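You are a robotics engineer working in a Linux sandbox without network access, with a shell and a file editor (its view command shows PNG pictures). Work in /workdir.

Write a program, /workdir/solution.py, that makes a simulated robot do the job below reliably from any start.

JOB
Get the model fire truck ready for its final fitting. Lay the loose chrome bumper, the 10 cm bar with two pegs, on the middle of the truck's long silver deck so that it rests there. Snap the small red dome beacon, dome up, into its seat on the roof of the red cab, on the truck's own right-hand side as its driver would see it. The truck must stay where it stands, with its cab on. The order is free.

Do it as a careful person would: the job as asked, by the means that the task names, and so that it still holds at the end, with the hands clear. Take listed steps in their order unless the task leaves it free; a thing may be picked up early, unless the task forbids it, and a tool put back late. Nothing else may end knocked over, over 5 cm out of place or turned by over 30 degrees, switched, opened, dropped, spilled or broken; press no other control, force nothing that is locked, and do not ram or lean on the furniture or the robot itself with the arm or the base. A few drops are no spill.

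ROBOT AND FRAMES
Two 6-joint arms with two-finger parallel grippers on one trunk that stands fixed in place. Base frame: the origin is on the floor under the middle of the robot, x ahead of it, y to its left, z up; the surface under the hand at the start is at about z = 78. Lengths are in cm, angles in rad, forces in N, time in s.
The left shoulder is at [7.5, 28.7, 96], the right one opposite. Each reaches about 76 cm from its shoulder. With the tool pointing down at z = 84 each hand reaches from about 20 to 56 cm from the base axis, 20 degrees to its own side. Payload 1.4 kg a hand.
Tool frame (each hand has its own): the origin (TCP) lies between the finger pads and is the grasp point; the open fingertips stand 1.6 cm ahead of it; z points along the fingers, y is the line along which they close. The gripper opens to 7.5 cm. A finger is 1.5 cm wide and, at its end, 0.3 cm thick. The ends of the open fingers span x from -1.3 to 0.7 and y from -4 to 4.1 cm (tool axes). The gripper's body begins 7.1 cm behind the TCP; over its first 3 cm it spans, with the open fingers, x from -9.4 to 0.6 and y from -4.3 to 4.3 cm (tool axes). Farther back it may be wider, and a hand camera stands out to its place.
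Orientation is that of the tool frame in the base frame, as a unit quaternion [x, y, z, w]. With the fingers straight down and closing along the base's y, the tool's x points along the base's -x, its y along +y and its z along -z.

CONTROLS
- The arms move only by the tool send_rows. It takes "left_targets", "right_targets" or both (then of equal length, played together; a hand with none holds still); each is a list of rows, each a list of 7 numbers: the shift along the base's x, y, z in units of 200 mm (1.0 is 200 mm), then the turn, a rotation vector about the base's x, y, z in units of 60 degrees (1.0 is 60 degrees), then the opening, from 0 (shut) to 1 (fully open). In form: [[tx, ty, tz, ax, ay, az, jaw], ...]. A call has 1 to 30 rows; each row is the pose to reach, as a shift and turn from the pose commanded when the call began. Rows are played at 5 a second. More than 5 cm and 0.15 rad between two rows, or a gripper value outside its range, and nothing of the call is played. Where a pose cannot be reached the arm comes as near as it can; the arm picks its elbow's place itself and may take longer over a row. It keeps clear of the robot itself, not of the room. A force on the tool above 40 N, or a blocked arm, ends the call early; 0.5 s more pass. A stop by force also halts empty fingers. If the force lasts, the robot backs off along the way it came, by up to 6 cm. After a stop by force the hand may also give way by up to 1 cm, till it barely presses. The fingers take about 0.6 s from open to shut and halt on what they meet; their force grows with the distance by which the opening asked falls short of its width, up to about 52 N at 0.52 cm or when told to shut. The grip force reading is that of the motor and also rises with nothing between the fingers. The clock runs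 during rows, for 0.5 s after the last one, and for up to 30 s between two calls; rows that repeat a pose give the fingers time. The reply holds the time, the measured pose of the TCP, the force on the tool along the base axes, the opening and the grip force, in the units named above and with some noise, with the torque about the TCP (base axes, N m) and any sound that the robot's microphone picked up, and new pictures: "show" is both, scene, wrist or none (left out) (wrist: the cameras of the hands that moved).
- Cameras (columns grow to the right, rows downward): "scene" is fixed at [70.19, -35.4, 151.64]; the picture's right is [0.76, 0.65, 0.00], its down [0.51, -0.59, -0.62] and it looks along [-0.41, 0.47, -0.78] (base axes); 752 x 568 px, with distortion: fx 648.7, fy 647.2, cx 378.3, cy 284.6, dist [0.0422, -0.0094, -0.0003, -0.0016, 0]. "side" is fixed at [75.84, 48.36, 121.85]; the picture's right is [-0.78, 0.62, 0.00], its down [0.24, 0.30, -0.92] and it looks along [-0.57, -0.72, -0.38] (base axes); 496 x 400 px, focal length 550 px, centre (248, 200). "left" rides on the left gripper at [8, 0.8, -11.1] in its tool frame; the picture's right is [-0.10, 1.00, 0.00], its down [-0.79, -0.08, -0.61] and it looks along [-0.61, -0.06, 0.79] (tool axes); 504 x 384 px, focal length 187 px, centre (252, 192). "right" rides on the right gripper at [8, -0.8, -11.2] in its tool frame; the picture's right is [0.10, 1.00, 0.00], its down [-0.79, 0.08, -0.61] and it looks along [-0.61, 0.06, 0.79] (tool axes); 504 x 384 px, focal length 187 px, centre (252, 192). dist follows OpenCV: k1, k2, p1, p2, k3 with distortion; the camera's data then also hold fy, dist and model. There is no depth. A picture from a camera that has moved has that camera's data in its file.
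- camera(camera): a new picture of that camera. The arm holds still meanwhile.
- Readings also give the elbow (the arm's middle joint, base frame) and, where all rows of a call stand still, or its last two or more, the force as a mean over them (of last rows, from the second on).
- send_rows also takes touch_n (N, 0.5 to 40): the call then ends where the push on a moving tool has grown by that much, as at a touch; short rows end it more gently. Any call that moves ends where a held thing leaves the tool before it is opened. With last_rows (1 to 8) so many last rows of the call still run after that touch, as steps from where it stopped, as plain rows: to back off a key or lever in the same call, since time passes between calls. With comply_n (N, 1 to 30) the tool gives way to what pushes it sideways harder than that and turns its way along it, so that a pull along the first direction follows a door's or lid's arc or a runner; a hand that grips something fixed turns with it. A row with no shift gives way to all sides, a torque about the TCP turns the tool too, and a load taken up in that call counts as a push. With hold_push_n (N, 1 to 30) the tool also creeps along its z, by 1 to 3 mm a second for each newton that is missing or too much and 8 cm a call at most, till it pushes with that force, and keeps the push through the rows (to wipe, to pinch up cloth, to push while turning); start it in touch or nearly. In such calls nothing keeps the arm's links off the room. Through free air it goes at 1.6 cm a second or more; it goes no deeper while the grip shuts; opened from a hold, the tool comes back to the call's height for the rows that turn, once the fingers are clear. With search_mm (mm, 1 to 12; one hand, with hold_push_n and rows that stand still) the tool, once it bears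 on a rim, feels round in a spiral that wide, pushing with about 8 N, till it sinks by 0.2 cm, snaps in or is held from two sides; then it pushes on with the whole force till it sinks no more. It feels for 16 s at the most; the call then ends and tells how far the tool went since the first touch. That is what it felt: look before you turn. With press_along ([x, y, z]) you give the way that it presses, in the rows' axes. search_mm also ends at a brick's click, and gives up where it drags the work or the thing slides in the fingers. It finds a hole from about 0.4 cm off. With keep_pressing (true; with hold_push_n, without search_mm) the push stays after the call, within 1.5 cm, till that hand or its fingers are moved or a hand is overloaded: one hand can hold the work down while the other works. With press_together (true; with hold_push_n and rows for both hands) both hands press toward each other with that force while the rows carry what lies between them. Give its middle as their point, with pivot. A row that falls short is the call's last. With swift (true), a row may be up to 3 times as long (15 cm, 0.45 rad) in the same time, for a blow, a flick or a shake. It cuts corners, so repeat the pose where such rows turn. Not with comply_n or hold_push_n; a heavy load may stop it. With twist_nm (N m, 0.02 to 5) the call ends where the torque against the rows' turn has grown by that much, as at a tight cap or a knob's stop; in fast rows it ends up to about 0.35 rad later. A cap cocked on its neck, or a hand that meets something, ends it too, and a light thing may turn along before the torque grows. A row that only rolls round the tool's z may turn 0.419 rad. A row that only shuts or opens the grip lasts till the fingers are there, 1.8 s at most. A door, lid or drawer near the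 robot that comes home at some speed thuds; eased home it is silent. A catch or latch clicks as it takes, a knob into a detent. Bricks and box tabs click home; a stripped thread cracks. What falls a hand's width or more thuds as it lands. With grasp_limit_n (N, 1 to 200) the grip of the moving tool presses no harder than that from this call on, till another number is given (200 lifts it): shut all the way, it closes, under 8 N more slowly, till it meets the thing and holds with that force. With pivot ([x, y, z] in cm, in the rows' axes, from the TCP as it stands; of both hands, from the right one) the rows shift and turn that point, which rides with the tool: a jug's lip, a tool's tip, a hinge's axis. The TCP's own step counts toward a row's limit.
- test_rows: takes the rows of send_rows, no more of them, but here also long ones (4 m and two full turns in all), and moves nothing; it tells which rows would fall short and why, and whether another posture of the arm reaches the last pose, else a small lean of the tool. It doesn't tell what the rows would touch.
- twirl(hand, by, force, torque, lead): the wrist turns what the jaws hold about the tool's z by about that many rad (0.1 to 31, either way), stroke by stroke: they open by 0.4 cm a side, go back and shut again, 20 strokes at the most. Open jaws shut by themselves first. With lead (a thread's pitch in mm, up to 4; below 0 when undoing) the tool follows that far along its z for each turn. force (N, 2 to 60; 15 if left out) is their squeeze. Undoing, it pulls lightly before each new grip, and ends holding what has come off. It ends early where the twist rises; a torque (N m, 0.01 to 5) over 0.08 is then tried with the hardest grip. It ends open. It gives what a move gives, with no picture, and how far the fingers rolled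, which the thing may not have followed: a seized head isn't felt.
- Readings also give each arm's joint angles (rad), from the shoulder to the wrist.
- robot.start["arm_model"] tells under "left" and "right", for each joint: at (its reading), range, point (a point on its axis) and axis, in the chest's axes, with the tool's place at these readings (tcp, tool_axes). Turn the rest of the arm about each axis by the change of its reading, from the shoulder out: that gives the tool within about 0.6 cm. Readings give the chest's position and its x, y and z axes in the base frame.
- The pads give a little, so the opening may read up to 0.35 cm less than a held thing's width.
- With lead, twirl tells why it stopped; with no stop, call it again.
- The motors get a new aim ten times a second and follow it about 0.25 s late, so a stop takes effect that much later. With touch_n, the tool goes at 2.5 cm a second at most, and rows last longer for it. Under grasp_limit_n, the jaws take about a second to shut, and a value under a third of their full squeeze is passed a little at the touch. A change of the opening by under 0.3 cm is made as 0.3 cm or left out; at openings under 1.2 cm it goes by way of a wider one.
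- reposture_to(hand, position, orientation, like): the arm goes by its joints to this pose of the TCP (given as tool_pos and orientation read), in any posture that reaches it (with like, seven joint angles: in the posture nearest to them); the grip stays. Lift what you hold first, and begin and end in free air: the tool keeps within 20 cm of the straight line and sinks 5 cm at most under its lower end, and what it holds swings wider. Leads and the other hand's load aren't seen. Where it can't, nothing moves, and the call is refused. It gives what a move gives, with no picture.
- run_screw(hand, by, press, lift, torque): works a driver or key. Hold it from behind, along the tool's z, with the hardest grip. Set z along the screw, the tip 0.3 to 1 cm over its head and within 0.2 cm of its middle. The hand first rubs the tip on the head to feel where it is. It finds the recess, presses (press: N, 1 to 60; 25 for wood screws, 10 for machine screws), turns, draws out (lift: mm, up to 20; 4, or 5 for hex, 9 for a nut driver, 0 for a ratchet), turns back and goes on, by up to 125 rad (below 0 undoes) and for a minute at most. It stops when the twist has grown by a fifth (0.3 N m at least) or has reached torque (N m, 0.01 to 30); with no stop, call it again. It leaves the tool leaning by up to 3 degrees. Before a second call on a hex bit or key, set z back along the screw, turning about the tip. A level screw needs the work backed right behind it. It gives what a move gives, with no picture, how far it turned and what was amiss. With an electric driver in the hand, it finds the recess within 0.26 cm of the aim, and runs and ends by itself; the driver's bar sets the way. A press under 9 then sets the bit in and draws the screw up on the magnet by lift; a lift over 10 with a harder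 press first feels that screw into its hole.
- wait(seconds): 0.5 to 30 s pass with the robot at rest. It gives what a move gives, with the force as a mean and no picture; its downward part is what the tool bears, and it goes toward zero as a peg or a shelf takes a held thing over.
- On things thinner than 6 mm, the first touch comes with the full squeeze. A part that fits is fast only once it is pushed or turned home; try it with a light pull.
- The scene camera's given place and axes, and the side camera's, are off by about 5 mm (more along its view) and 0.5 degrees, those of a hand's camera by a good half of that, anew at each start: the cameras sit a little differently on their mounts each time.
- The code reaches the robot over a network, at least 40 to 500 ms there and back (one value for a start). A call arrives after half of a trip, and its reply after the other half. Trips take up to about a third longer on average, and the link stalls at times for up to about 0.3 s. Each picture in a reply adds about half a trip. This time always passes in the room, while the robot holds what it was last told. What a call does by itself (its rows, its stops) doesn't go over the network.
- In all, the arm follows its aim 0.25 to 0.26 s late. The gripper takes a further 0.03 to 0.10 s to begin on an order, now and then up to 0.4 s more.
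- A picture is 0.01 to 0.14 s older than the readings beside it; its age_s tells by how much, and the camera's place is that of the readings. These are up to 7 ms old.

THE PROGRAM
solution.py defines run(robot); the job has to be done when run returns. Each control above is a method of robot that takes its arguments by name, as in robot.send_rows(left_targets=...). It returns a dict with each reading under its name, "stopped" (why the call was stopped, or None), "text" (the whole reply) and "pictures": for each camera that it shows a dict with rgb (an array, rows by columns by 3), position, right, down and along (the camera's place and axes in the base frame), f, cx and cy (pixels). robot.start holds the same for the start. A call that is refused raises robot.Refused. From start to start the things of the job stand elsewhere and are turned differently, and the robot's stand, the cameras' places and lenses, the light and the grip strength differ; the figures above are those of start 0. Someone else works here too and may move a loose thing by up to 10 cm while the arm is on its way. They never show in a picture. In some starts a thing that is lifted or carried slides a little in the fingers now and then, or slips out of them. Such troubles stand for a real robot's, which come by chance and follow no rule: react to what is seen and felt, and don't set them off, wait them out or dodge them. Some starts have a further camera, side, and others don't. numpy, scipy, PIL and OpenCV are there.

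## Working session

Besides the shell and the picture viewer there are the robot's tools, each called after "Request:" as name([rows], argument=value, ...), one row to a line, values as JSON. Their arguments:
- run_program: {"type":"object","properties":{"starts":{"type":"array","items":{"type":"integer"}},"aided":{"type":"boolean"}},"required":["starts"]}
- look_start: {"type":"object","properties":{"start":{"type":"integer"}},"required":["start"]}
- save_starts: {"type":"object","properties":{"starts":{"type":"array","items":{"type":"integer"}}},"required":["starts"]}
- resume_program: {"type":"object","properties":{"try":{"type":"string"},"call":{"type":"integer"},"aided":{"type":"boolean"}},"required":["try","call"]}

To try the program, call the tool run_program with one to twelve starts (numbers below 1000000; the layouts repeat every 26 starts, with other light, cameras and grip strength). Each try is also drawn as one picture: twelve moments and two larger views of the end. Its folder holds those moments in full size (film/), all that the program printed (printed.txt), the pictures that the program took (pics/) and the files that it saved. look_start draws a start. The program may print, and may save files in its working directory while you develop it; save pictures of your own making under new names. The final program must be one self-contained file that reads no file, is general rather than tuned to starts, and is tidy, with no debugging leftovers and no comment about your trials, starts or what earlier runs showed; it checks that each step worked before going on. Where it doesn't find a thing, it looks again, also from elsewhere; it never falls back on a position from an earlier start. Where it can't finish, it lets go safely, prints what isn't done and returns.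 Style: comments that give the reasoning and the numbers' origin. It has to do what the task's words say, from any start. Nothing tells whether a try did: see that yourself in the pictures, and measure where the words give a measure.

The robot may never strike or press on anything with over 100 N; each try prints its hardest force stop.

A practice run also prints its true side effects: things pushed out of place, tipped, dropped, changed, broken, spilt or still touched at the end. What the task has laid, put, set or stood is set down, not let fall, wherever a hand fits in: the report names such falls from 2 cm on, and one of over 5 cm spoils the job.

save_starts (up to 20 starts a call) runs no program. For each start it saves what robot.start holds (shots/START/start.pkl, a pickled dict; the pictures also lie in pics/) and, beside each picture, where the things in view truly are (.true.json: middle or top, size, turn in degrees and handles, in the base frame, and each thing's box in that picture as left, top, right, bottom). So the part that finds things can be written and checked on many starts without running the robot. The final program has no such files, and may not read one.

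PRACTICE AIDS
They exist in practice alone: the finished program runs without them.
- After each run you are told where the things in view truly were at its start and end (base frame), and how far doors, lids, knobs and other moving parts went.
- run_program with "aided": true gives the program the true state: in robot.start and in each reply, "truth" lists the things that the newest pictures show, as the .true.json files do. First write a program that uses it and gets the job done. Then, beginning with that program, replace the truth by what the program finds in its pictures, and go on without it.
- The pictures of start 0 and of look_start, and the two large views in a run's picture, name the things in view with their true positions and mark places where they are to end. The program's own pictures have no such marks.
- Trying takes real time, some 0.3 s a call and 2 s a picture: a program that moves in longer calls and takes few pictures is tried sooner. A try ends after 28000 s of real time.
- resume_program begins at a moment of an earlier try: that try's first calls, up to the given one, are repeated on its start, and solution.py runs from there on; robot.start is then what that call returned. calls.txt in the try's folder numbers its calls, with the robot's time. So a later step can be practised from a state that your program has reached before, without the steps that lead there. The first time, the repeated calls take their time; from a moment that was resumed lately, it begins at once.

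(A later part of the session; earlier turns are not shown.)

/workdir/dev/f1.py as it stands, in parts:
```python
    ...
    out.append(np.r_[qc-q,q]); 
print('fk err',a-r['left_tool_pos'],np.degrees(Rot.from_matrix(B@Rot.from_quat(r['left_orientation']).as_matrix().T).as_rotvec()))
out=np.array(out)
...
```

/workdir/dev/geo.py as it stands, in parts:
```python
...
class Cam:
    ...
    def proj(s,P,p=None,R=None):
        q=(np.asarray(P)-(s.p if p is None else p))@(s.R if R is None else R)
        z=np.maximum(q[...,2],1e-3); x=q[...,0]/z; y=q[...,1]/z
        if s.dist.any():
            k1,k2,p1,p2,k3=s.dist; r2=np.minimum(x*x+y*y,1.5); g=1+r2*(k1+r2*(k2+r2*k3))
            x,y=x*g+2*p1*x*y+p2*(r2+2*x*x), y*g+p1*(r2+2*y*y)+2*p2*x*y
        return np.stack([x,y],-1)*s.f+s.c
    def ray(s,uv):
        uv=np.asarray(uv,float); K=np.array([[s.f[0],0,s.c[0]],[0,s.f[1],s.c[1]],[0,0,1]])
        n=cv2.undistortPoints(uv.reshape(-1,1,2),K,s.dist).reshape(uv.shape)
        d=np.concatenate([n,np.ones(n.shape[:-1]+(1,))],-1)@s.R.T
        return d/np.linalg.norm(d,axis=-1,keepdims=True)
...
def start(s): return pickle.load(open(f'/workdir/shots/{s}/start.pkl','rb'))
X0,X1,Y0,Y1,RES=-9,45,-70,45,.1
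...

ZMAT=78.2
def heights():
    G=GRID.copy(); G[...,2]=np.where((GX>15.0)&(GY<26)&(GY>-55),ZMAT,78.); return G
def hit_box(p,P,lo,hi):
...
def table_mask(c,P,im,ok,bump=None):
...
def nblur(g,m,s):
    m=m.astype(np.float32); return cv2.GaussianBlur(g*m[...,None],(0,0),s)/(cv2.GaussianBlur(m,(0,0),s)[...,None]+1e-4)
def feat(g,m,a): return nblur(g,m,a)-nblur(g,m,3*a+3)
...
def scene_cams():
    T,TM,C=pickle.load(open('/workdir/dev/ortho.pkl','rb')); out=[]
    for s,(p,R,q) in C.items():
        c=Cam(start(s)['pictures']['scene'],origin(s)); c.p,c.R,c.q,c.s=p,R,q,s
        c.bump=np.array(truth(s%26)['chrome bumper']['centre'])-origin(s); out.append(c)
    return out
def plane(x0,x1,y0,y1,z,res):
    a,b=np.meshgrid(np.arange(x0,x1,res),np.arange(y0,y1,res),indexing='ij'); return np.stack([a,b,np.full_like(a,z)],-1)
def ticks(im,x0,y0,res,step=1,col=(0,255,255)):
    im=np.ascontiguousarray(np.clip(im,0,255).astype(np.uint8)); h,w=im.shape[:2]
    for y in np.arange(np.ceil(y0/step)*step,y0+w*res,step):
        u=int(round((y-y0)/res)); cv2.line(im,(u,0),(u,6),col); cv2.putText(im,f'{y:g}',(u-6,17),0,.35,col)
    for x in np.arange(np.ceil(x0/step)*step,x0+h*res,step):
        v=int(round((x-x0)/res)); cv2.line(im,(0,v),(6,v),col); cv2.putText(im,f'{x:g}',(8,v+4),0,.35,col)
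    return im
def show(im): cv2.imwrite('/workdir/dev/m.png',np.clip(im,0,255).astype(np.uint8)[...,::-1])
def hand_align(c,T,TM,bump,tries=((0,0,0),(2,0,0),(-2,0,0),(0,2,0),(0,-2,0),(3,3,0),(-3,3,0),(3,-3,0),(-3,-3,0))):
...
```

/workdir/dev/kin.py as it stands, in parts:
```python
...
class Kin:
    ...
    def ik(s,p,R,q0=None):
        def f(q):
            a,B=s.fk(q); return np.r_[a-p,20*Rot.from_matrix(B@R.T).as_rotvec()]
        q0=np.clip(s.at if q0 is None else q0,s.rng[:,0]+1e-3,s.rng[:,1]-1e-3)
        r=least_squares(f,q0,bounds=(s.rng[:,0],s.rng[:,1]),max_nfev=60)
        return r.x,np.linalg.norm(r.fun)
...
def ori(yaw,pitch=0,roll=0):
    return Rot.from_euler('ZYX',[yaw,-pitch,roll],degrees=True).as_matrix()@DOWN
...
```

```bash
cd /workdir/dev; cat > p1.py <<'E'
from kin import *
import pickle
np.set_printoptions(precision=2,suppress=True,linewidth=200)
d=pickle.load(open('../shots/0/start.pkl','rb')); K={h:Kin(d,h) for h in ('left','right')}
def pts(h,w):
    P=[]
    for z,x0,x1,t in ((1.6,-.1,.7,.3),(0,-1.3,.7,.6),(-2.5,-3,.7,1.4),(-5,-7,.7,2.2)):
        for x in np.linspace(x0,x1,4):
            for s in (-1,1): P.append([x,s*(w/2+t),z,0])
    for x in np.linspace(-9.4,.6,5):
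        for y in (-4.3,0,4.3): P.append([x,y,-7.1,0])
    for x in (0,3,6): P.append([x,0,-13,.7])
    P.append([8.6,.8 if h=='left' else -.8,-11.9,1.7])
    return np.array(P)
BOX=np.array([[[-5,-5.6,78],[5,5.6,87.6]],[[-5,-40.4,78],[5,-5,84]],[[-2.2,-8,78],[2.2,-5,86.5]],[[-5,-28,78],[-2.5,-8,85.4]]])
def clear(h,p,R,o,w):
    P=pts(h,w); Q=P[:,:3]@R.T+p-o
    dd=np.maximum(np.maximum(BOX[:,None,0]-Q,Q-BOX[:,None,1]),0)
    return (np.linalg.norm(dd,axis=-1)-P[:,3]).min()
for cab,b in (((40,4.8),(52,2)),((40,14.8),(52,12)),((45,9.8),(57,7)),((45,14.8),(57,12)),((50,14.8),(62,12))):
    o=np.array([*cab,0]); print(cab,b)
    for h in ('left',):
      for yaw in range(-150,121,15):
        best=[]
        for pitch in range(-15,50,5):
            for roll in sorted(range(-30,31,5),key=abs):
                R=ori(yaw,pitch,roll); p=np.array([*b,78.3])-R@[.3,0,1.6]
                c=clear(h,p,R,o,2.5)
                if c<1.5: continue
                k=K[h]; 
                if np.hypot(*(p+R@[-4.4,0,-20]-k.pt[0])[:2])>58: continue
                q,e=k.ik(p,R,np.array([.4,1.2,.6,1.1,1.57,np.clip(np.radians(yaw+20),-2,2)]))
                if e<.05 and q[2]>.45 and (np.minimum(q-k.rng[:,0],k.rng[:,1]-q)>.08).all(): best.append((abs(roll)+.2*abs(pitch),pitch,roll,round(c,1),q)); break
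        if best: print('  ',h,yaw,*min(best,key=lambda t:t[0])[1:])
E
time python3 p1.py
```

```text
(40, 4.8) (52, 2)
   left -135 40 15 2.0 [ 0.38  1.22  0.7   1.23  0.83 -1.88]
   left -120 25 5 1.5 [ 0.48  1.19  0.68  1.19  1.13 -1.58]
   left -105 25 0 2.7 [ 0.48  1.24  0.58  1.21  1.15 -1.33]
   left -90 20 0 2.7 [ 0.52  1.18  0.7   1.09  1.27 -1.03]
   left -75 15 0 2.2 [ 0.54  1.25  0.55  1.15  1.39 -0.75]
   left -60 20 -5 2.3 [ 0.5   1.15  0.77  0.97  1.32 -0.53]
   left -45 20 -15 1.8 [ 0.45  1.21  0.68  1.01  1.21 -0.33]
   left -30 25 -25 1.7 [ 0.4   1.03  1.08  0.65  1.08 -0.13]
   left 15 -5 -25 1.6 [0.36 1.23 0.71 1.   1.17 0.69]
   left 30 0 -10 2.2 [0.44 1.28 0.52 1.19 1.47 0.97]
   left 45 5 -5 2.4 [0.48 1.26 0.56 1.22 1.63 1.26]
   left 60 0 -5 2.5 [0.46 1.19 0.69 1.17 1.57 1.51]
   left 75 0 0 2.8 [0.46 1.31 0.46 1.37 1.57 1.77]
   left 90 -15 0 2.7 [0.39 1.04 1.07 0.94 1.33 1.97]
(40, 14.8) (52, 12)
   left -120 20 0 1.7 [ 0.34  1.08  0.89  1.24  1.23 -1.77]
   left -105 0 0 1.7 [ 0.47  1.08  0.91  1.15  1.57 -1.37]
   left -90 0 0 2.7 [ 0.46  1.16  0.76  1.23  1.57 -1.11]
   left -75 0 0 2.8 [ 0.45  1.25  0.57  1.32  1.57 -0.86]
   left -60 5 0 2.7 [ 0.41  1.16  0.74  1.17  1.52 -0.64]
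   left -45 5 0 1.8 [ 0.4   1.19  0.69  1.18  1.54 -0.39]
   left -30 5 0 1.7 [ 0.38  1.2   0.66  1.19  1.56 -0.14]
   left -15 5 0 1.7 [0.37 1.2  0.66 1.19 1.58 0.1 ]
   left 0 5 0 1.7 [0.35 1.19 0.69 1.18 1.6  0.35]
   left 15 5 0 1.7 [0.34 1.16 0.73 1.17 1.62 0.6 ]
   left 30 0 0 2.6 [0.3  1.27 0.54 1.34 1.57 0.83]
   left 45 0 0 3.2 [0.29 1.17 0.73 1.24 1.57 1.07]
   left 60 0 0 3.1 [0.28 1.09 0.89 1.16 1.57 1.33]
   left 75 0 0 2.8 [0.28 1.02 1.02 1.1  1.57 1.59]
   left 90 0 0 2.7 [0.28 0.96 1.13 1.04 1.57 1.85]
   left 105 -15 10 1.9 [0.18 0.99 1.17 1.03 1.26 1.98]
(45, 9.8) (57, 7)
   left -120 45 15 1.8 [ 0.24  1.27  0.63  1.15  0.76 -1.71]
   left -105 30 5 2.2 [ 0.34  1.31  0.47  1.22  1.06 -1.44]
   left -90 30 0 2.7 [ 0.34  1.3   0.48  1.17  1.08 -1.18]
   left -75 25 0 1.8 [ 0.37  1.21  0.66  1.    1.22 -0.89]
   left -60 25 -5 1.9 [ 0.36  1.23  0.63  1.    1.23 -0.65]
   left -45 30 -15 2.1 [ 0.31  1.15  0.83  0.81  1.1  -0.46]
   left -30 25 -25 1.7 [ 0.28  1.26  0.63  0.94  1.04 -0.26]
   left 30 -5 -25 1.6 [0.25 1.26 0.66 0.97 1.2  0.84]
   left 45 10 -10 1.6 [0.38 1.21 0.66 1.05 1.66 1.14]
   left 60 0 -10 1.9 [0.33 1.24 0.6  1.12 1.54 1.38]
   left 75 -15 -5 2.6 [0.26 1.34 0.46 1.24 1.31 1.59]
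   left 90 -10 0 2.7 [0.29 1.33 0.47 1.3  1.4  1.86]
(45, 14.8) (57, 12)
   left -120 35 10 1.8 [ 0.21  1.3   0.5   1.35  0.94 -1.84]
   left -105 25 5 1.8 [ 0.28  1.18  0.71  1.15  1.14 -1.51]
   left -90 25 0 2.7 [ 0.28  1.23  0.61  1.18  1.15 -1.27]
   left -75 20 0 2.0 [ 0.31  1.18  0.69  1.07  1.28 -0.97]
   left -60 20 -5 2.3 [ 0.29  1.26  0.55  1.13  1.27 -0.74]
   left -45 25 -15 2.2 [ 0.23  1.2   0.69  1.01  1.12 -0.56]
   left -30 25 -25 1.7 [ 0.19  1.19  0.76  0.93  1.02 -0.36]
   left 30 0 -15 1.8 [0.22 1.3  0.51 1.15 1.38 0.76]
   left 45 20 0 1.7 [0.37 1.24 0.57 1.18 1.89 1.13]
   left 60 5 -5 2.1 [0.28 1.26 0.54 1.23 1.63 1.32]
   left 75 0 -5 2.1 [0.25 1.19 0.7  1.17 1.57 1.56]
   left 90 0 0 2.7 [0.25 1.31 0.46 1.37 1.57 1.83]
   left 105 -15 10 1.9 [0.16 1.31 0.53 1.35 1.26 1.96]
(50, 14.8) (62, 12)
   left -30 35 -25 1.7 [ 0.15  1.3   0.58  0.84  0.95 -0.37]
   left 45 -10 -30 1.6 [0.12 1.32 0.59 0.89 1.13 1.02]
real	0m21.304s
user	0m21.377s
sys	0m0.080s
```

```bash
cd /workdir/dev; cat > o6.py <<'E'
# bundle adjustment: free patch matches against the table picture, affine gauge and mat height as unknowns
import geo
from geo import *
from scipy.sparse import lil_matrix
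T,TM,_=pickle.load(open('ortho.pkl','rb')); cams=scene_cams()
hands=[]
for f in ('cams_004_start0.pkl','cams_005_start0.pkl'):
    for c in pickle.load(open(f,'rb')): c.bump=np.array([11.4,-14.9,79]); c.s=None; hands.append(c)
def build(cs):
    H=heights(); S=np.zeros(H.shape,np.float32); W=np.zeros(H.shape[:2],np.float32)
    for c in cs:
        im,ok=c.warp(H); m=table_mask(c,H,im,ok,c.bump); g=np.log(im.astype(np.float32)+12)
        w=np.minimum(cv2.distanceTransform(m.astype(np.uint8),cv2.DIST_L2,3)/30,1)
        S+=(g-nblur(g,m,40))*w[...,None]; W+=w
    return S/(W[...,None]+1e-6),W>.2
def beacon_px(c):
    u=c.proj(np.array([12,-2.8,78.8])); x,y=np.round(u).astype(int)
    if not(20<x<730 and 20<y<548): return None
    w=c.rgb[y-14:y+15,x-14:x+15].astype(float); r=(w[...,0]-w[...,1])/(w[...,0]+w[...,1]+10); r=np.clip((r-.25)/.15,0,1)
    if not 10<r.sum()<150: return None
    yy,xx=np.mgrid[y-14:y+15,x-14:x+15]; return np.array([(r*xx).sum(),(r*yy).sum()])/r.sum()
for rnd in range(3):
    H=heights(); ft=feat(T,TM,1.3); obs=[]; allc=cams+hands; N=40
    for k,c in enumerate(allc):
        g,ok=c.warp(H,np.log(c.rgb.astype(np.float32)+12)); im,_=c.warp(H); m=table_mask(c,H,im,ok,c.bump)&TM
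        if c.s is None: m&=np.linalg.norm(H-c.p,axis=-1)<38
        fi=feat(g,m,1.3); av=(fi+ft)/2; gx,gy=np.gradient(av,axis=0),np.gradient(av,axis=1); d=fi-ft
        for i in range(36,500,N):
            for j in range(0,1110,N):
                sl=np.s_[i:i+N,j:j+N]
                if m[sl].mean()<.99: continue
                J=np.stack([gx[sl].ravel(),gy[sl].ravel(),ft[sl].ravel()],1); A=J.T@J; dx=np.linalg.solve(A,J.T@d[sl].ravel())
                res=d[sl].ravel()-J@dx; P=H[i+N//2,j+N//2]; Q=P-[dx[0]*RES,dx[1]*RES,0]
                if res.std()>.8*ft[sl].std(): continue
                info=A[:2,:2]/res.var()/60/RES**2; C=np.linalg.inv(info)+np.eye(2)*.01**2
                obs.append((k,P,c.proj(Q),np.linalg.cholesky(np.linalg.inv(C)).T))
    K=np.array([o[0] for o in obs]); P=np.array([o[1] for o in obs]); U=np.array([o[2] for o in obs]); W=np.array([o[3] for o in obs])
    rays=[allc[k].ray(U[K==k])@allc[k].R if (K==k).any() else np.zeros((0,3)) for k in range(len(allc))]
    B=[beacon_px(c) for c in cams]
    def warp(v,P):
        x,y=(P[:,0]-10)/30,(P[:,1]+10)/30; mat=P[:,2]>78.01
        return np.c_[P[:,0]+v[0]+v[2]*x+v[3]*y+v[7]*x*x+v[8]*x*y,P[:,1]+v[1]+v[4]*x+v[5]*y+v[7]*x*y+v[8]*y*y,P[:,2]+v[6]*mat]+mat[:,None]*[v[9],v[10],0]
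    def pose(v,k): w=v[12+6*k:18+6*k]; return allc[k].p+w[:3],Rot.from_rotvec(w[3:]/50).as_matrix()@allc[k].R
    def res(v,k):
        c=allc[k]; p,R=pose(v,k); Q=warp(v,P[K==k]); d=rays[k]@R.T; hit=p+d*((Q[:,2]-p[2])/d[:,2])[:,None]
        r=[np.einsum('nij,nj->ni',W[K==k],(hit-Q)[:,:2]).ravel()]
        if c.s is not None:
            r+=[(p-c.p0)/.6,Rot.from_matrix(R@c.R0.T).as_rotvec()/.008]
            if B[k] is not None: r.append((c.proj(np.array([12,-2.8,78.8+v[11]]),p,R)-B[k])/.4)
        else: r.append(v[12+6*k:18+6*k]*.01)
        return np.concatenate(r)
    v=np.zeros(12+6*len(allc))
    for it in range(5):
        A=np.eye(len(v))*1e-6; b=np.zeros(len(v)); tot=[]
        for k in range(len(allc)):
            r=res(v,k); idx=list(range(12))+list(range(12+6*k,18+6*k)); J=np.array([(res(v+1e-4*np.eye(len(v))[i],k)-r)/1e-4 for i in idx]).T
            w=1/(1+(r/3)**2); A[np.ix_(idx,idx)]+=J.T@(J*w[:,None]); b[idx]-=J.T@(w*r); tot.append(r)
        v+=np.linalg.solve(A,b)
    print(len(obs),'res',np.median(abs(np.concatenate(tot))),'v',v[:12],'sd',np.sqrt(np.diag(np.linalg.inv(A)))[:12],flush=True)
    for k,c in enumerate(allc): c.p,c.R=pose(v,k)
    geo.ZMAT+=v[6]; print('zmat',geo.ZMAT,'mean err',np.mean([(c.p-c.p0) for c in cams],0))
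    T,TM=build(cams)
    for c in hands: hand_align(c,T,TM,c.bump,((0,0,0),))
pickle.dump((T,TM,{c.s:(c.p,c.R,c.q) for c in cams}),open('ortho2.pkl','wb'))
for c in hands: print(c.p-c.p0,np.degrees(Rot.from_matrix(c.R@c.R0.T).as_rotvec()))
E
sed -i 's/(GX>15.0)&(GY<26)&(GY>-55)/(GX>14.6)\&(GY<27.2)\&(GY>-49.5)/' geo.py; time python3 o6.py
```

```text
3484 res 0.5423794228643467 v [ 0.4  -0.59 -0.23  0.02  0.1  -0.33  0.04  0.01 -0.04  0.   -0.02 -0.14] sd [0.01 0.01 0.03 0.03 0.03 0.03 0.   0.   0.   0.   0.   0.02]
zmat 78.2393370621914 mean err [ 0.07 -0.01 -0.57]
3415 res 0.4605065198830286 v [ 0.01 -0.01  0.03 -0.03  0.07  0.01  0.01  0.   -0.01  0.01 -0.01 -0.14] sd [0.01 0.01 0.03 0.03 0.03 0.03 0.   0.   0.   0.   0.   0.02]
zmat 78.2494073652725 mean err [ 0.04  0.07 -0.45]
3420 res 0.4447094360341165 v [ 0.   -0.    0.   -0.01  0.03 -0.    0.01 -0.   -0.01  0.01 -0.01 -0.14] sd [0.01 0.01 0.03 0.03 0.03 0.03 0.   0.   0.   0.   0.   0.02]
zmat 78.25700732377007 mean err [ 0.    0.11 -0.42]
[-0.52 -0.68  0.32] [ 0.32 -0.16  0.08]
[-0.52 -0.59  0.31] [ 0.32 -0.15  0.03]
[-0.4  -0.66  0.29] [ 0.17 -0.2  -0.02]
[  3.7    2.18 -14.45] [ -6.76 -21.11 -15.16]
[ 0.15 -0.42  0.23] [ 0.21 -0.61  0.16]
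[-0.28 -0.47  0.31] [ 0.41 -0.22  0.41]
[-0.53 -0.01  0.43] [ 0.75 -0.59  0.3 ]
[-0.5   0.01  0.36] [ 0.74 -0.44  0.26]
[-0.52 -0.69  0.32] [ 0.34 -0.15  0.08]
[-0.45 -0.68  0.27] [ 0.18 -0.16 -0.06]
[-0.48 -0.6   0.23] [ 0.15 -0.13 -0.08]
[-0.46 -0.54  0.17] [ 0.18 -0.1  -0.06]
[-0.49 -0.54  0.15] [ 0.23 -0.2  -0.06]
[-0.47 -0.54  0.23] [ 0.2  -0.23 -0.01]
[-0.48 -0.19  0.22] [ 0.46 -0.17  0.36]
[ 8.92 -5.98 12.5 ] [ 3.14 32.47  3.65]
[ 0.07 -0.62  0.19] [ 0.14 -0.58  0.02]
real	4m3.461s
user	4m8.097s
sys	0m17.054s
```

```bash
cd /workdir/dev; sed -i 's/^ZMAT=78.2/ZMAT=78.26/' geo.py; cat >> geo.py <<'E'
def build(cs):
    H=heights(); S=np.zeros(H.shape,np.float32); W=np.zeros(H.shape[:2],np.float32)
    for c in cs:
        im,ok=c.warp(H); m=table_mask(c,H,im,ok,c.bump); g=np.log(im.astype(np.float32)+12)
        w=np.minimum(cv2.distanceTransform(m.astype(np.uint8),cv2.DIST_L2,3)/30,1)
        S+=(g-nblur(g,m,40))*w[...,None]; W+=w
    return S/(W[...,None]+1e-6),W>.2
E
cp ortho2.pkl ortho.pkl; cat > o7.py <<'E'
from geo import *
cs=scene_cams(); o=np.array([12,-2.8,78])
k=least_squares(lambda v:np.concatenate([(1+v[0])*(c.p-o)+o-c.p0 for c in cs]),[0]).x[0]; print(k)
for c in cs: c.p=(1+k)*(c.p-o)+o
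print(np.mean([c.p-c.p0 for c in cs],0),np.degrees(np.mean([Rot.from_matrix(c.R@c.R0.T).as_rotvec() for c in cs],0)))
T,TM=build(cs); pickle.dump((T,TM,{c.s:(c.p,c.R,c.q) for c in cs}),open('ortho.pkl','wb'))
out=[]
for z in (83.8,84.8):
    P=plane(-6.5,6.5,-42,7,z,.03); A=np.array([c.warp(P)[0] for c in cs]); out.append(ticks(np.median(A,0)*1.1,-6.5,-42,.03))
show(np.vstack(out))
E
python3 o7.py
```

```text
0.00433701680259483
[ 0.06 -0.07 -0.08] [ 0.02  0.11 -0.  ]
```

View /workdir/dev/m.png

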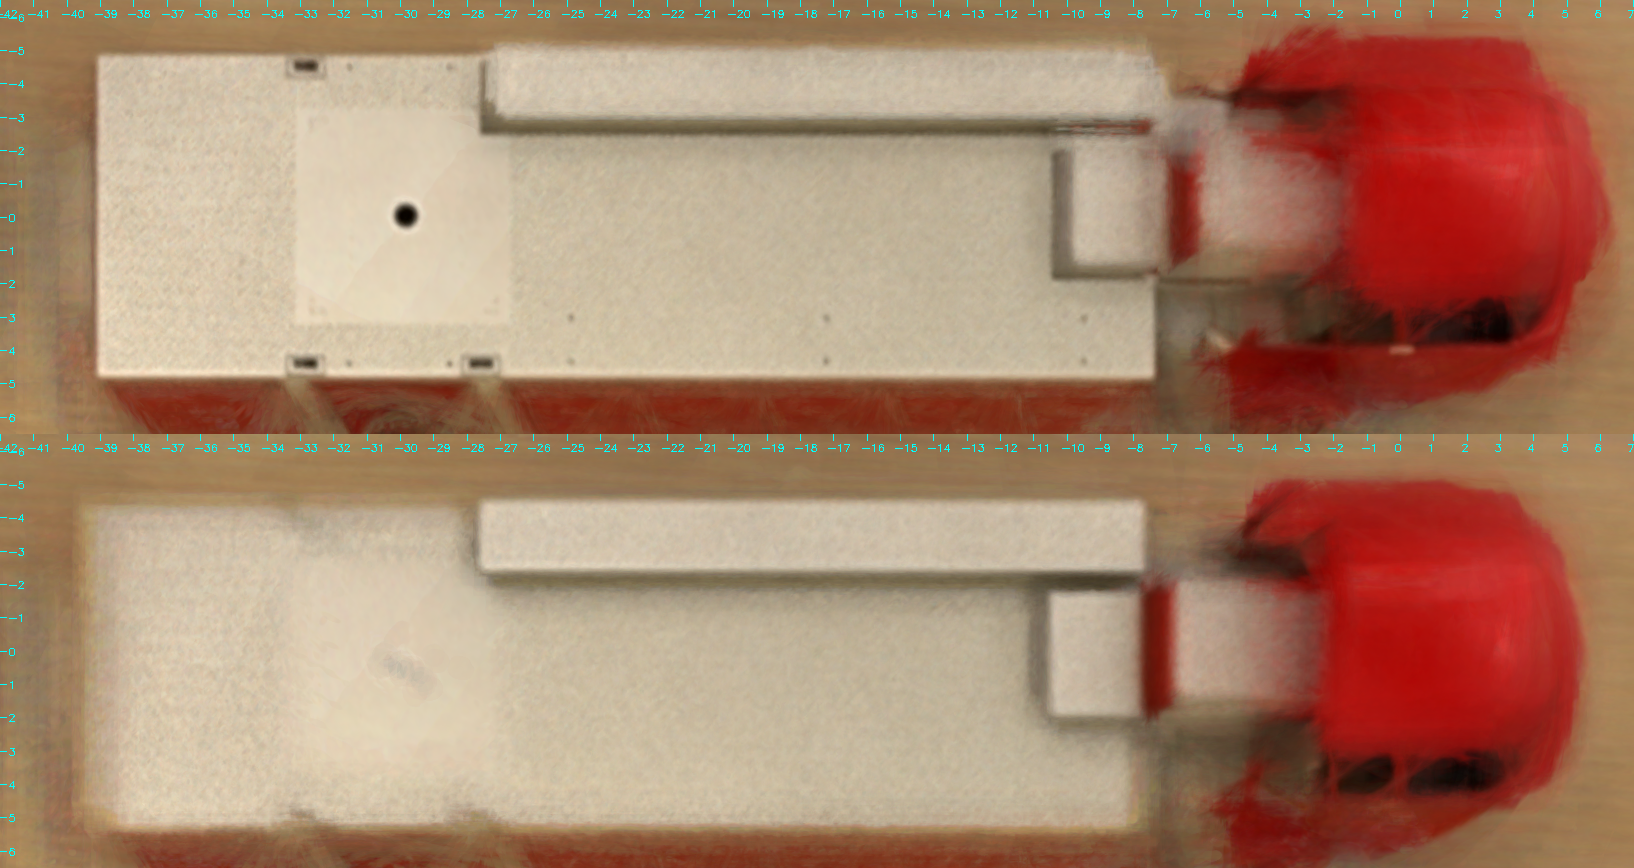

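```bash
cd /workdir/dev; cat > o8.py <<'E'
from geo import *
cs=scene_cams()
F=[]
for c in cs:
    g=np.log(c.rgb[...,1]+10.)+np.log(c.rgb[...,0]+10.); F.append(np.minimum(abs(g-cv2.GaussianBlur(g,(0,0),2)),.15).astype(np.float32))
for x0,y0 in ((2.7,-1.3),(2.7,.7),(-2.7,-1.3),(-2.7,.7)):
    best=[]
    for z in np.arange(87,87.8,.05):
        P=plane(x0-.5,x0+.5,y0-.5,y0+.5,z,.02); A=cv2.GaussianBlur(np.mean([c.warp(P,f)[0] for c,f in zip(cs,F)],0),(0,0),6)
        i=np.unravel_index(A.argmax(),A.shape); best.append((A.max(),P[i]))
    print(max(best,key=lambda t:t[0]))
E
python3 o8.py
cat > core.py <<'E'
import numpy as np
from scipy.spatial.transform import Rotation

DOWN = np.diag([-1.0, 1.0, -1.0])
FULL_OPEN = 7.5
DEAD_BAND = np.array([3, 13, 6, 5, 3, 6]) * 1e-3


def turn(vector):
    return Rotation.from_rotvec(vector).as_matrix()


def turn_between(start, end):
    return Rotation.from_matrix(end @ start.T).as_rotvec()


def attitude(yaw, pitch=0.0, roll=0.0):
    return Rotation.from_euler("ZYX", [yaw, -pitch, roll], degrees=True).as_matrix() @ DOWN


class Link:
    def __init__(self, robot):
        self.robot = robot
        self.state = dict(robot.start)
        self.log = []

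    def call(self, control, **arguments):
        reply = getattr(self.robot, control)(**arguments)
        self.state.update(reply)
        self.log.append((control, dict(self.state, pictures=reply.get('pictures', {}))))
        return reply


class Arm:
    def __init__(self, link, side):
        self.link, self.side = link, side
        model = link.state["arm_model"][side]
        chest = Rotation.from_matrix(np.transpose(link.state["chest axes"])).as_matrix()
        origin = np.array(link.state["chest position"])
        self.used = np.linalg.norm(model["axis"], axis=1) > 0.5
        self.rest = np.array(model["at"])[self.used]
        self.low, self.high = np.array(model["range"])[self.used].T
        self.points = np.array(model["point"])[self.used] @ chest.T + origin
        self.axes = np.array(model["axis"])[self.used] @ chest.T
        self.axes /= np.linalg.norm(self.axes, axis=1, keepdims=True)
        self.rest_tcp = chest @ model["tcp"] + origin
        self.rest_axes = Rotation.from_matrix(chest @ np.transpose(model["tool_axes"])).as_matrix()
        self.lead = np.zeros(6)
        self.jaw = 1.0

    def read(self, name):
        return np.array(self.link.state[f"{self.side}_{name}"])

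    def forward(self, q, jacobian=False):
        steps = turn(self.axes * (q - self.rest)[:, None])
        R, t = np.eye(3), np.zeros(3)
        points, axes = np.empty((6, 3)), np.empty((6, 3))
        for j in range(6):
            points[j], axes[j] = R @ self.points[j] + t, R @ self.axes[j]
            R = R @ steps[j]
            t = points[j] - R @ self.points[j]
        p, R = R @ self.rest_tcp + t, R @ self.rest_axes
        if jacobian:
            return p, R, np.vstack([np.cross(axes, p - points).T, 20 * axes.T])
        return p, R

    def inverse(self, p, R, q, margin=0.03):
        low, high = self.low + margin, self.high - margin
        low[2] = 0.30 + margin
        q = np.clip(q, low, high)
        for _ in range(25):
            p_now, R_now, J = self.forward(q, True)
            error = np.r_[p - p_now, 20 * turn_between(R_now, R)]
            if np.linalg.norm(error) < 0.002:
                return q
            step = np.linalg.solve(J.T @ J + 0.02 * np.eye(6), J.T @ error)
            q = np.clip(q + step / max(1, np.abs(step).max() / 0.4), low, high)
        return None

    def joints(self):
        q = self.read("joint angles")[self.used]
        p, R, J = self.forward(q, True)
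        error = np.r_[self.read("tool_pos") - p, 20 * turn_between(R, Rotation.from_quat(self.read("orientation")).as_matrix())]
        return q + np.linalg.solve(J.T @ J + 10 * np.eye(6), J.T @ error)

    def pose(self):
        return self.forward(self.joints())

    def play(self, path, opening=None, hold=1, **options):
        """path: joint vectors"""
        start = self.joints()
        aim0 = start + self.lead
        p0, R0 = self.forward(aim0)
        if opening is not None:
            self.jaw = float(np.clip(opening / FULL_OPEN, 0, 1))
        rows, last, lead = [], start, self.lead
        for q in path:
            moving = np.abs(q - last) > 4e-4
            lead = np.where(moving, np.sign(q - last) * DEAD_BAND, lead)
            last = np.where(moving, q, last)
            p, R = self.forward(last + lead)
            rows.append([*((p - p0) / 20), *(turn_between(R0, R) / (np.pi / 3)), self.jaw])
        rows += [rows[-1]] * hold
        reply = self.link.call("send_rows", **{f"{self.side}_targets": np.array(rows).tolist()}, **options)
        self.lead = np.clip(last + lead - self.joints(), -1.3 * DEAD_BAND, 1.3 * DEAD_BAND)
        return reply

    def line(self, p, R, step=1.5):
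        q = self.joints()
        p0, R0 = self.forward(q)
        swing = turn_between(R0, R)
        n = int(max(1, np.ceil(np.linalg.norm(p - p0) / step), np.ceil(np.linalg.norm(swing) / 0.09)))
        path = []
        for k in range(1, n + 1):
            q = self.inverse(p0 + (p - p0) * k / n, turn(swing * k / n) @ R0, q, 0.0)
            if q is None:
                return None
            path.append(q)
        return path

    def swing(self, goal):
        q = self.joints()
        n = int(np.ceil(np.abs(goal - q).max() / 0.02)) + 1
        fine = [q + (goal - q) * k / n for k in range(1, n + 1)]
        path, (p0, R0) = [], self.forward(q)
        for q in fine:
            p, R = self.forward(q)
            if np.linalg.norm(p - p0) > 2.0 or np.linalg.norm(turn_between(R0, R)) > 0.07 or q is fine[-1]:
                path.append(q)
                p0, R0 = p, R
        return path

    def follow(self, path, **options):
        while len(path) > 24:
            self.play(path[:24], hold=0)
            path = path[24:]
        return self.play(path, **options)
E
cat > e4.py <<'E'
import sys, pickle
sys.path.insert(0,'/workdir/dev')
import geo
np.set_printoptions(precision=2,suppress=True,linewidth=200)
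class Dev:
    def __init__(s,robot,h='left'):
        s.link=Link(robot); s.a=Arm(s.link,h); s.h=h
        s.T,s.TM,_=pickle.load(open('/workdir/dev/ortho.pkl','rb'))
        s.dp=np.zeros(3); s.dR=np.eye(3); s.o=None
    def truth(s,name):
        return {t['name']:t for t in s.link.state['truth']}.get(name)
    def look(s,bump=None):
        rep=s.link.call('camera',camera=s.h); c=geo.Cam(rep['pictures'][s.h],s.o)
        p,R=s.a.pose(); p=p-s.o; mp=R.T@(c.p-p); mR=R.T@c.R
        c.R=R@s.dR@mR; c.p=p+s.dp+R@s.dR@mp
        q=geo.hand_align(c,s.T,s.TM,bump)
        if q>.75:
            Rt=c.R@mR.T; s.dR=R.T@Rt; s.dp=c.p-Rt@mp-p
        print('   look q %.2f'%q,'dp',s.dp,'dR',np.degrees(Rotation.from_matrix(s.dR).as_rotvec()),'true tcp',p+s.dp)
        s.c=c; return c
    def go(s,p,R,joint=False,settle=0,step=1.5,**kw):
        p=np.array(p)+s.o-s.dp; R=R@s.dR.T
        for i in range(1+settle):
            path=None if joint and i==0 else s.a.line(p,R,step)
            if path is None:
                q=s.a.inverse(p,R,s.a.joints()); assert q is not None,'unreachable'
                path=s.a.swing(q)
            rep=s.a.follow(path,**kw); p1,R1=s.a.pose()
            print('go',p-s.o+s.dp,'err',p1-p,np.degrees(turn_between(R,R1)),'F',s.a.read('wrist_force'),'w',s.a.read('gripper_width'),rep['stopped'],extra(rep))
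            if np.linalg.norm(p1-p)<.06 or rep['stopped']: break
        return rep
def extra(rep):
    return [l for l in rep['text'].split('\n') if not l.startswith(('left_','right_','chest','time_s','left joints','right joints'))]
E
cat > e5.py <<'E'
def run(robot):
    d=Dev(robot); a=d.a
    try:
        d.o=np.array(d.truth('truck cab')['centre']); d.o[2]=0
        bump=np.array(d.truth('chrome bumper')['centre'])-d.o
        r=Arm(d.link,'right'); r.follow(r.swing(r.inverse(np.array([22,-42,100.]),attitude(-30),r.joints())))
        d.go([0,0,97],attitude(0,10),joint=True); d.look(bump)
        R=attitude(-90,10); B=np.array([12,-2.8,78.]); tip=np.array([.35,0,1.6])
        d.go([5,-2,95],attitude(-90,10),joint=True); d.look(bump)
        d.go([9,-2,93],attitude(-90,10)); d.look(bump)
        d.go(B+[0,0,6]-R@tip,R,opening=2.5); d.look(bump)
        d.go(B+[0,0,2.5]-R@tip,R,settle=3,step=.7); d.look(bump)
        d.go(B+[0,0,1.2]-R@tip,R,settle=3,step=.5); d.look(bump)
        d.go(B+[0,0,.6]-R@tip,R,settle=3,step=.3); d.look(bump)
        d.link.call('camera',camera='side'); d.link.call('camera',camera='scene')
    finally:
        pickle.dump(d.link.log,open('log.pkl','wb'))
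E
cat core.py e4.py e5.py > ../solution.py
```

```text
(np.float32(0.12635121), array([ 2.62, -1.62, 87.35]))
(np.float32(0.12679614), array([ 2.64,  0.2 , 87.35]))
(np.float32(0.12502135), array([-3.2, -1.8, 87.3]))
(np.float32(0.1248607), array([-2.98,  0.2 , 87.3 ]))
```

Request:
run_program(starts=[5], aided=true)

```text
start 5: the program ran to its end; ended at 36 s after 23 calls; force stops 0; side effects: none; picture: runs/007_start5/film.png
truly, at the start (base frame, cm): chrome bumper middle [51.8, -8.2, 79.4], turned 76.0 degrees; truck deck top [40.2, -3.8, 83.8], turned -90.0 degrees; truck cab middle [40.0, 14.8, 83.8], turned -90.0 degrees; boom rest middle [40.0, 7.3, 85.1], turned -90.0 degrees; front left wheel middle [35.8, 12.5, 80.1], turned to -0.0 degrees (shut 0.0, open 360.0); front right wheel middle [44.2, 12.5, 80.1], turned to -0.0 degrees (shut 0.0, open 360.0); model fire truck middle [39.9, -2.9, 82.1], turned -90.0 degrees; roof beacon middle [52.0, 12.0, 78.6], turned -90.0 degrees; rear left wheel middle [36.5, -15.4, 80.1], turned to -0.0 degrees (shut 0.0, open 360.0); rear right wheel middle [43.4, -15.4, 80.1], turned to -0.0 degrees (shut 0.0, open 360.0); wax tin middle [60.5, -43.0, 78.7], turned -90.0 degrees; dusting brush middle [55.7, -63.4, 78.5], turned -89.0 degrees; cement brush middle [59.5, -61.1, 78.3], turned -92.0 degrees; wide paint brush middle [63.0, -61.2, 78.4], turned -86.0 degrees
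truly, at the end (base frame, cm): chrome bumper middle [51.8, -8.2, 79.4], turned 76.0 degrees; truck deck top [40.2, -3.8, 83.8], turned -90.0 degrees; truck cab middle [40.0, 14.8, 83.8], turned -90.0 degrees; roof beacon middle [52.0, 12.0, 78.6], turned -90.0 degrees; front right wheel middle [44.2, 12.5, 80.1], turned to -0.0 degrees (shut 0.0, open 360.0); boom rest middle [40.0, 7.3, 85.1], turned -90.0 degrees; front left wheel middle [35.8, 12.5, 80.1], turned to -0.0 degrees (shut 0.0, open 360.0); model fire truck middle [39.9, -2.9, 82.1], turned -90.0 degrees; rear right wheel middle [43.4, -15.4, 80.1], turned to -0.0 degrees (shut 0.0, open 360.0); rear left wheel middle [36.5, -15.4, 80.1], turned to -0.0 degrees (shut 0.0, open 360.0); model fire axe middle [83.1, -6.2, 78.4], turned -90.0 degrees; paper towel middle [88.3, 9.6, 78.3], its own corners [[77.6, 22.6, 78.3], [78.6, -4.1, 78.7], [99.0, -4.0, 78.3], [98.1, 23.5, 78.3]], 100% lying open; model fire axe middle [83.7, -6.9, 78.4], turned -90.0 degrees; tub lid middle [84.9, 30.5, 78.6], turned -90.0 degrees; paper towel middle [90.3, 10.6, 78.4], its own corners [[80.8, 24.3, 78.4], [79.3, -2.7, 78.4], [99.7, -3.6, 78.4], [101.0, 24.7, 78.3]], 100% lying open; model fire axe middle [85.2, -8.5, 78.4], turned -90.0 degrees
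truly, parts that move: front left wheel turns from 0 (shut) to 360 (open) degrees: -0 at the start, -0 to -0 on the way, -0 at the end; front right wheel turns from 0 (shut) to 360 (open) degrees: -0 at the start, -0 to -0 on the way, -0 at the end; rear left wheel turns from 0 (shut) to 360 (open) degrees: -0 at the start, -0 to -0 on the way, -0 at the end; rear right wheel turns from 0 (shut) to 360 (open) degrees: -0 at the start, -0 to -0 on the way, -0 at the end; magnifier head turns from -15 (shut) to 60 (open) degrees: -0 at the start, -0 to -0 on the way, -0 at the end
go [ 0.  0. 97.] err [-0.08 -0.03 -0.19] [ 0.35  0.25 -0.09] F [-6.   2.7 -3.7] w 7.5 None []
   look q 0.95 dp [-0.25 -0.48  0.3 ] dR [ 1.04 -2.   -0.98] true tcp [-0.33 -0.51 97.11]
go [ 5. -2. 95.] err [-0.12  0.19 -0.17] [0.21 0.34 0.46] F [-5.5  2.1 -1.6] w 7.5 None []
   look q 0.97 dp [ 0.04 -0.2   0.27] dR [-2.28 -0.91 -0.77] true tcp [ 5.17 -1.53 94.8 ]
go [ 9. -2. 93.] err [ 0.15 -0.03  0.31] [ 0.01 -0.57 -0.04] F [-0.6  0.5 -0.3] w 7.5 None []
   look q 0.96 dp [-0.1  -0.35  0.19] dR [-2.32 -0.76 -0.39] true tcp [ 9.02 -2.19 93.23]
go [12.   -2.87 85.64] err [ 0.15 -0.2   0.09] [-0.34 -0.52 -0.41] F [-12.6   4.3  -2.3] w 2.52 None []
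   look q 0.95 dp [-0.12 -0.32  0.16] dR [-2.33 -0.73 -0.35] true tcp [12.12 -3.03 85.7 ]
go [12.   -2.87 82.14] err [0.24 0.01 0.22] [-0.3  -0.65  0.04] F [0.9 0.4 1.4] w 2.52 None []
go [12.   -2.87 82.14] err [-0.   -0.05 -0.1 ] [ 0.02  0.14 -0.03] F [-6.5  3.  -1. ] w 2.52 None []
go [12.   -2.87 82.14] err [ 0.14  0.03 -0.06] [-0.13 -0.14  0.33] F [ 0.6 -0.1 -0.3] w 2.52 None []
go [12.   -2.87 82.14] err [-0.    0.05 -0.16] [-0.05  0.05 -0.26] F [-1.8  0.7  0.4] w 2.52 None []
   look q 0.94 dp [-0.02 -0.2   0.13] dR [-2.34 -0.75 -0.55] true tcp [12.1  -2.7  81.94]
go [12.   -2.87 80.84] err [ 0.04  0.01 -0.02] [-0.18 -0.23 -0.28] F [-0.1  0.   1.4] w 2.52 None []
   look q 0.93 dp [ 0.05 -0.08  0.14] dR [-2.38 -0.74 -0.55] true tcp [12.12 -2.73 80.83]
go [12.   -2.87 80.24] err [ 0.06  0.11 -0.12] [-0.06 -0.1   0.2 ] F [-0.8  0.7  1.5] w 2.52 None []
go [12.   -2.87 80.24] err [ 0.    0.12 -0.1 ] [ 0.1   0.35 -0.08] F [-1.7  0.9  0.9] w 2.52 None []
go [12.   -2.87 80.24] err [-0.2   0.03 -0.19] [ 0.09  0.36 -0.  ] F [-6.5  3.3 -1.4] w 2.52 None []
go [12.   -2.87 80.24] err [-0.07  0.12 -0.09] [ 0.18  0.43 -0.09] F [-5.7  1.8  0.2] w 2.52 None []
   look q 0.92 dp [-0.   -0.18  0.13] dR [-2.34 -0.73 -0.47] true tcp [11.88 -2.84 80.13]
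```

```bash
cd /workdir; P=runs/007_start5/pics; ls $P | grep png | tr '\n' ' '; python3 - <<'E'
import sys; sys.path.insert(0,'dev')
from geo import *
L=pickle.load(open('runs/007_start5/log.pkl','rb')); ims=[]
for c,r in L[-12:]:
    for k,p in r['pictures'].items():
        c=Cam(p); u=np.round(c.proj(np.array([52,12,79.]))).astype(int) if k!='left' else (256,165)
        ims.append(cv2.resize(c.rgb[u[1]-35:u[1]+35,u[0]-35:u[0]+35],(350,350),interpolation=cv2.INTER_CUBIC))
show(np.hstack(ims))
E
```

```text
000_left.png 000_right.png 000_scene.png 000_side.png 003_left.png 006_left.png 008_left.png 011_left.png 017_left.png 019_left.png 025_left.png 026_side.png 027_scene.png 
```

View /workdir/dev/m.png

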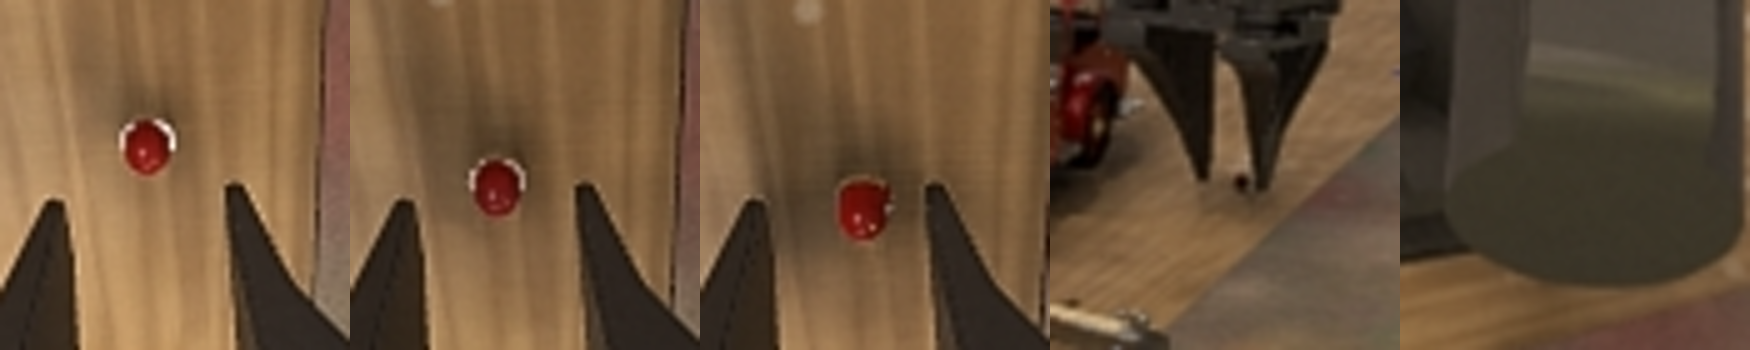

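```bash
cd /workdir/dev; cat > e6.py <<'E'
def bea(d):
    t=d.truth('roof beacon'); c=d.truth('truck cab')
    if t: print('   beacon',np.array(t['centre'])-d.o,'tilt',t['tilt'],t['foot_top_z'],'cab',c and (np.array(c['centre'])-d.o,c['yaw'],c['tilt']))
    return t and np.array(t['centre'])-d.o
def run(robot):
    print([k for k in robot.start])
    if 'arm_model' not in robot.start: robot.start['arm_model']=geo.start(5)['arm_model']
    d=Dev(robot); a=d.a
    try:
        d.o=geo.origin(5); bump=np.array([11.8,-23,79]); a.jaw=2.5/7.5
        d.dp=np.array([0,-.18,.13]); d.dR=turn(np.radians([-2.34,-.73,-.47]))
        R=attitude(-90,10); B=np.array([12.1,-2.8,78.]); tip=np.array([.35,0,1.6])
        d.go(B+[0,0,.4]-R@tip,R,settle=2,step=.3); d.look(bump); bea(d)
        r=a.play([a.joints()],opening=0,hold=7,grasp_limit_n=20); print(a.read('gripper_width'),a.read('grasp_force'),extra(r)); d.look(bump); bea(d)
        d.go(B+[0,0,3]-R@tip,R,step=.5); d.look(bump); bea(d)
        d.link.call('camera',camera='side')
        d.go(B+[-2,0,13]-R@tip,R); d.look(bump); bea(d)
        d.go(np.array([2.7,-1.6,89.5])-R@tip,R); d.look(bump); bea(d)
        d.link.call('camera',camera='side'); d.link.call('camera',camera='scene')
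    finally:
        pickle.dump(d.link.log,open('log.pkl','wb'))
E
cat core.py e4.py e6.py > ../solution.py
cat > zoom.py <<'E'
import sys; from geo import *
L=pickle.load(open(f'/workdir/runs/{sys.argv[1]}/log.pkl','rb')); ims=[]; H=int(sys.argv[2]) if len(sys.argv)>2 else 30; S=300
for i,(c,r) in enumerate(L):
    for k,p in r['pictures'].items():
        c=Cam(p); u=np.round(c.proj(np.array(r['left_tool_pos'])-[0,0,1.6])).astype(int) if k not in('left','right') else (256 if k=='left' else 248,165)
        im=cv2.resize(cv2.getRectSubPix(c.rgb,(2*H,2*H),(float(u[0]),float(u[1]))),(S,S),interpolation=cv2.INTER_CUBIC); cv2.putText(im,f'{i} {k}',(2,12),0,.45,(0,255,255)); ims.append(im)
if len(sys.argv)>3: ims=eval('ims['+sys.argv[3]+']')
n=min(5,len(ims)); ims+=[ims[0]*0]*(-len(ims)%n)
show(np.vstack([np.hstack(ims[i:i+n]) for i in range(0,len(ims),n)]))
E
```

```text
(no output)
```

Request:
resume_program(try="007_start5", call=23, aided=true)

```text
start 5: the program crashed; ended at 51 s after 9 calls; force stops 0; side effects: beacon is still touched; picture: runs/008_start5/film.png
truly, at the start (base frame, cm): chrome bumper middle [51.8, -8.2, 79.4], turned 76.0 degrees; truck deck top [40.2, -3.8, 83.8], turned -90.0 degrees; truck cab middle [40.0, 14.8, 83.8], turned -90.0 degrees; boom rest middle [40.0, 7.3, 85.1], turned -90.0 degrees; front left wheel middle [35.8, 12.5, 80.1], turned to -0.0 degrees (shut 0.0, open 360.0); front right wheel middle [44.2, 12.5, 80.1], turned to -0.0 degrees (shut 0.0, open 360.0); model fire truck middle [39.9, -2.9, 82.1], turned -90.0 degrees; roof beacon middle [52.0, 12.0, 78.6], turned -90.0 degrees; rear left wheel middle [36.5, -15.4, 80.1], turned to -0.0 degrees (shut 0.0, open 360.0); rear right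 wheel middle [43.4, -15.4, 80.1], turned to -0.0 degrees (shut 0.0, open 360.0); wax tin middle [60.5, -43.0, 78.7], turned -90.0 degrees; dusting brush middle [55.7, -63.4, 78.5], turned -89.0 degrees; cement brush middle [59.5, -61.1, 78.3], turned -92.0 degrees; wide paint brush middle [63.0, -61.2, 78.4], turned -86.0 degrees
truly, at the end (base frame, cm): chrome bumper middle [51.8, -8.2, 79.4], turned 76.0 degrees; truck deck top [40.2, -3.8, 83.8], turned -90.0 degrees; truck cab middle [40.0, 14.8, 83.8], turned -90.0 degrees; roof beacon middle [51.7, 12.1, 80.9], turned -91.0 degrees; front right wheel middle [44.2, 12.5, 80.1], turned to -0.0 degrees (shut 0.0, open 360.0); boom rest middle [40.0, 7.3, 85.1], turned -90.0 degrees; model fire truck middle [39.9, -2.9, 82.1], turned -90.0 degrees; rear right wheel middle [43.4, -15.4, 80.1], turned to -0.0 degrees (shut 0.0, open 360.0); rear left wheel middle [36.5, -15.4, 80.1], turned to -0.0 degrees (shut 0.0, open 360.0); model fire axe middle [83.1, -6.2, 78.4], turned -90.0 degrees; paper towel middle [88.3, 9.6, 78.3], its own corners [[77.6, 22.6, 78.3], [78.6, -4.1, 78.7], [99.0, -4.0, 78.3], [98.1, 23.5, 78.3]], 100% lying open; model fire axe middle [83.7, -6.9, 78.4], turned -90.0 degrees; tub lid middle [84.9, 30.5, 78.6], turned -90.0 degrees; paper towel middle [90.3, 10.6, 78.4], its own corners [[80.8, 24.3, 78.4], [79.3, -2.7, 78.4], [99.7, -3.6, 78.4], [101.0, 24.7, 78.3]], 100% lying open; model fire axe middle [85.2, -8.5, 78.4], turned -90.0 degrees; model fire axe middle [85.7, -9.3, 78.4], turned -90.0 degrees
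truly, parts that move: front left wheel turns from 0 (shut) to 360 (open) degrees: -0 at the start, -0 to -0 on the way, -0 at the end; front right wheel turns from 0 (shut) to 360 (open) degrees: -0 at the start, -0 to -0 on the way, -0 at the end; rear left wheel turns from 0 (shut) to 360 (open) degrees: -0 at the start, -0 to -0 on the way, -0 at the end; rear right wheel turns from 0 (shut) to 360 (open) degrees: -0 at the start, -0 to -0 on the way, -0 at the end; magnifier head turns from -15 (shut) to 60 (open) degrees: -0 at the start, -0 to -0 on the way, -0 at the end
['stopped', 'text', 'time_s', 'left_tool_pos', 'left_orientation', 'left_wrist_force', 'left_moment', 'left_gripper_width', 'left_grasp_force', 'left_joint angles', 'left_elbow', 'right_tool_pos', 'right_orientation', 'right_wrist_force', 'right_moment', 'right_gripper_width', 'right_grasp_force', 'right_joint angles', 'right_elbow', 'chest position', 'chest axes', 'taken', 'truth', 'pictures', 'arm_model']
go [12.1  -2.87 80.04] err [ 0.12 -0.03 -0.28] [-0.05 -0.08  0.11] F [-6.6  2.3  1.2] w 2.53 None []
go [12.1  -2.87 80.04] err [ 0.04 -0.14 -0.24] [-0.07 -0.14 -0.29] F [ 6.5 -3.6  0.5] w 2.52 None []
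go [12.1  -2.87 80.04] err [-0.1   0.03 -0.2 ] [0.1  0.37 0.07] F [ 0.2 -0.1 -0.6] w 2.52 None []
   look q 0.92 dp [-0.05 -0.25  0.11] dR [-2.27 -0.73 -0.36] true tcp [11.94 -2.91 79.82]
   beacon [12.  -2.8 78.6] tilt 0 [78.0, 79.2] cab (array([ 0. ,  0. , 83.8]), -90.0, 0)
0.9 32.8 []
   look q 0.93 dp [-0.06 -0.26  0.07] dR [-2.28 -0.73 -0.36] true tcp [11.86 -2.85 79.79]
   beacon [11.7 -2.8 78.5] tilt 34 [77.8, 79.3] cab (array([ 0. ,  0. , 83.8]), -90.0, 0)
go [12.1  -2.87 82.64] err [-0.2   0.07 -0.45] [ 0.26  0.74 -0.16] F [ 7.5 -3.2 -2.2] w 0.9 None []
   look q 0.94 dp [-0.1  -0.29  0.06] dR [-2.24 -0.7  -0.36] true tcp [11.86 -2.83 82.18]
   beacon [11.7 -2.8 80.9] tilt 34 [80.1, 81.6] cab (array([ 0. ,  0. , 83.8]), -90.0, 0)
Traceback (most recent call last):
  File "solution.py", line 187, in run
    d.go(B+[-2,0,13]-R@tip,R); d.look(bump); bea(d)
    ~~~~^^^^^^^^^^^^^^^^^^^^^
  File "solution.py", line 163, in go
    q=s.a.inverse(p,R,s.a.joints()); assert q is not None,'unreachable'
                                            ^^^^^^^^^^^^^
AssertionError: unreachable
```

```bash
cd /workdir/dev; python3 zoom.py 008_start5 22
```

```text
(no output)
```

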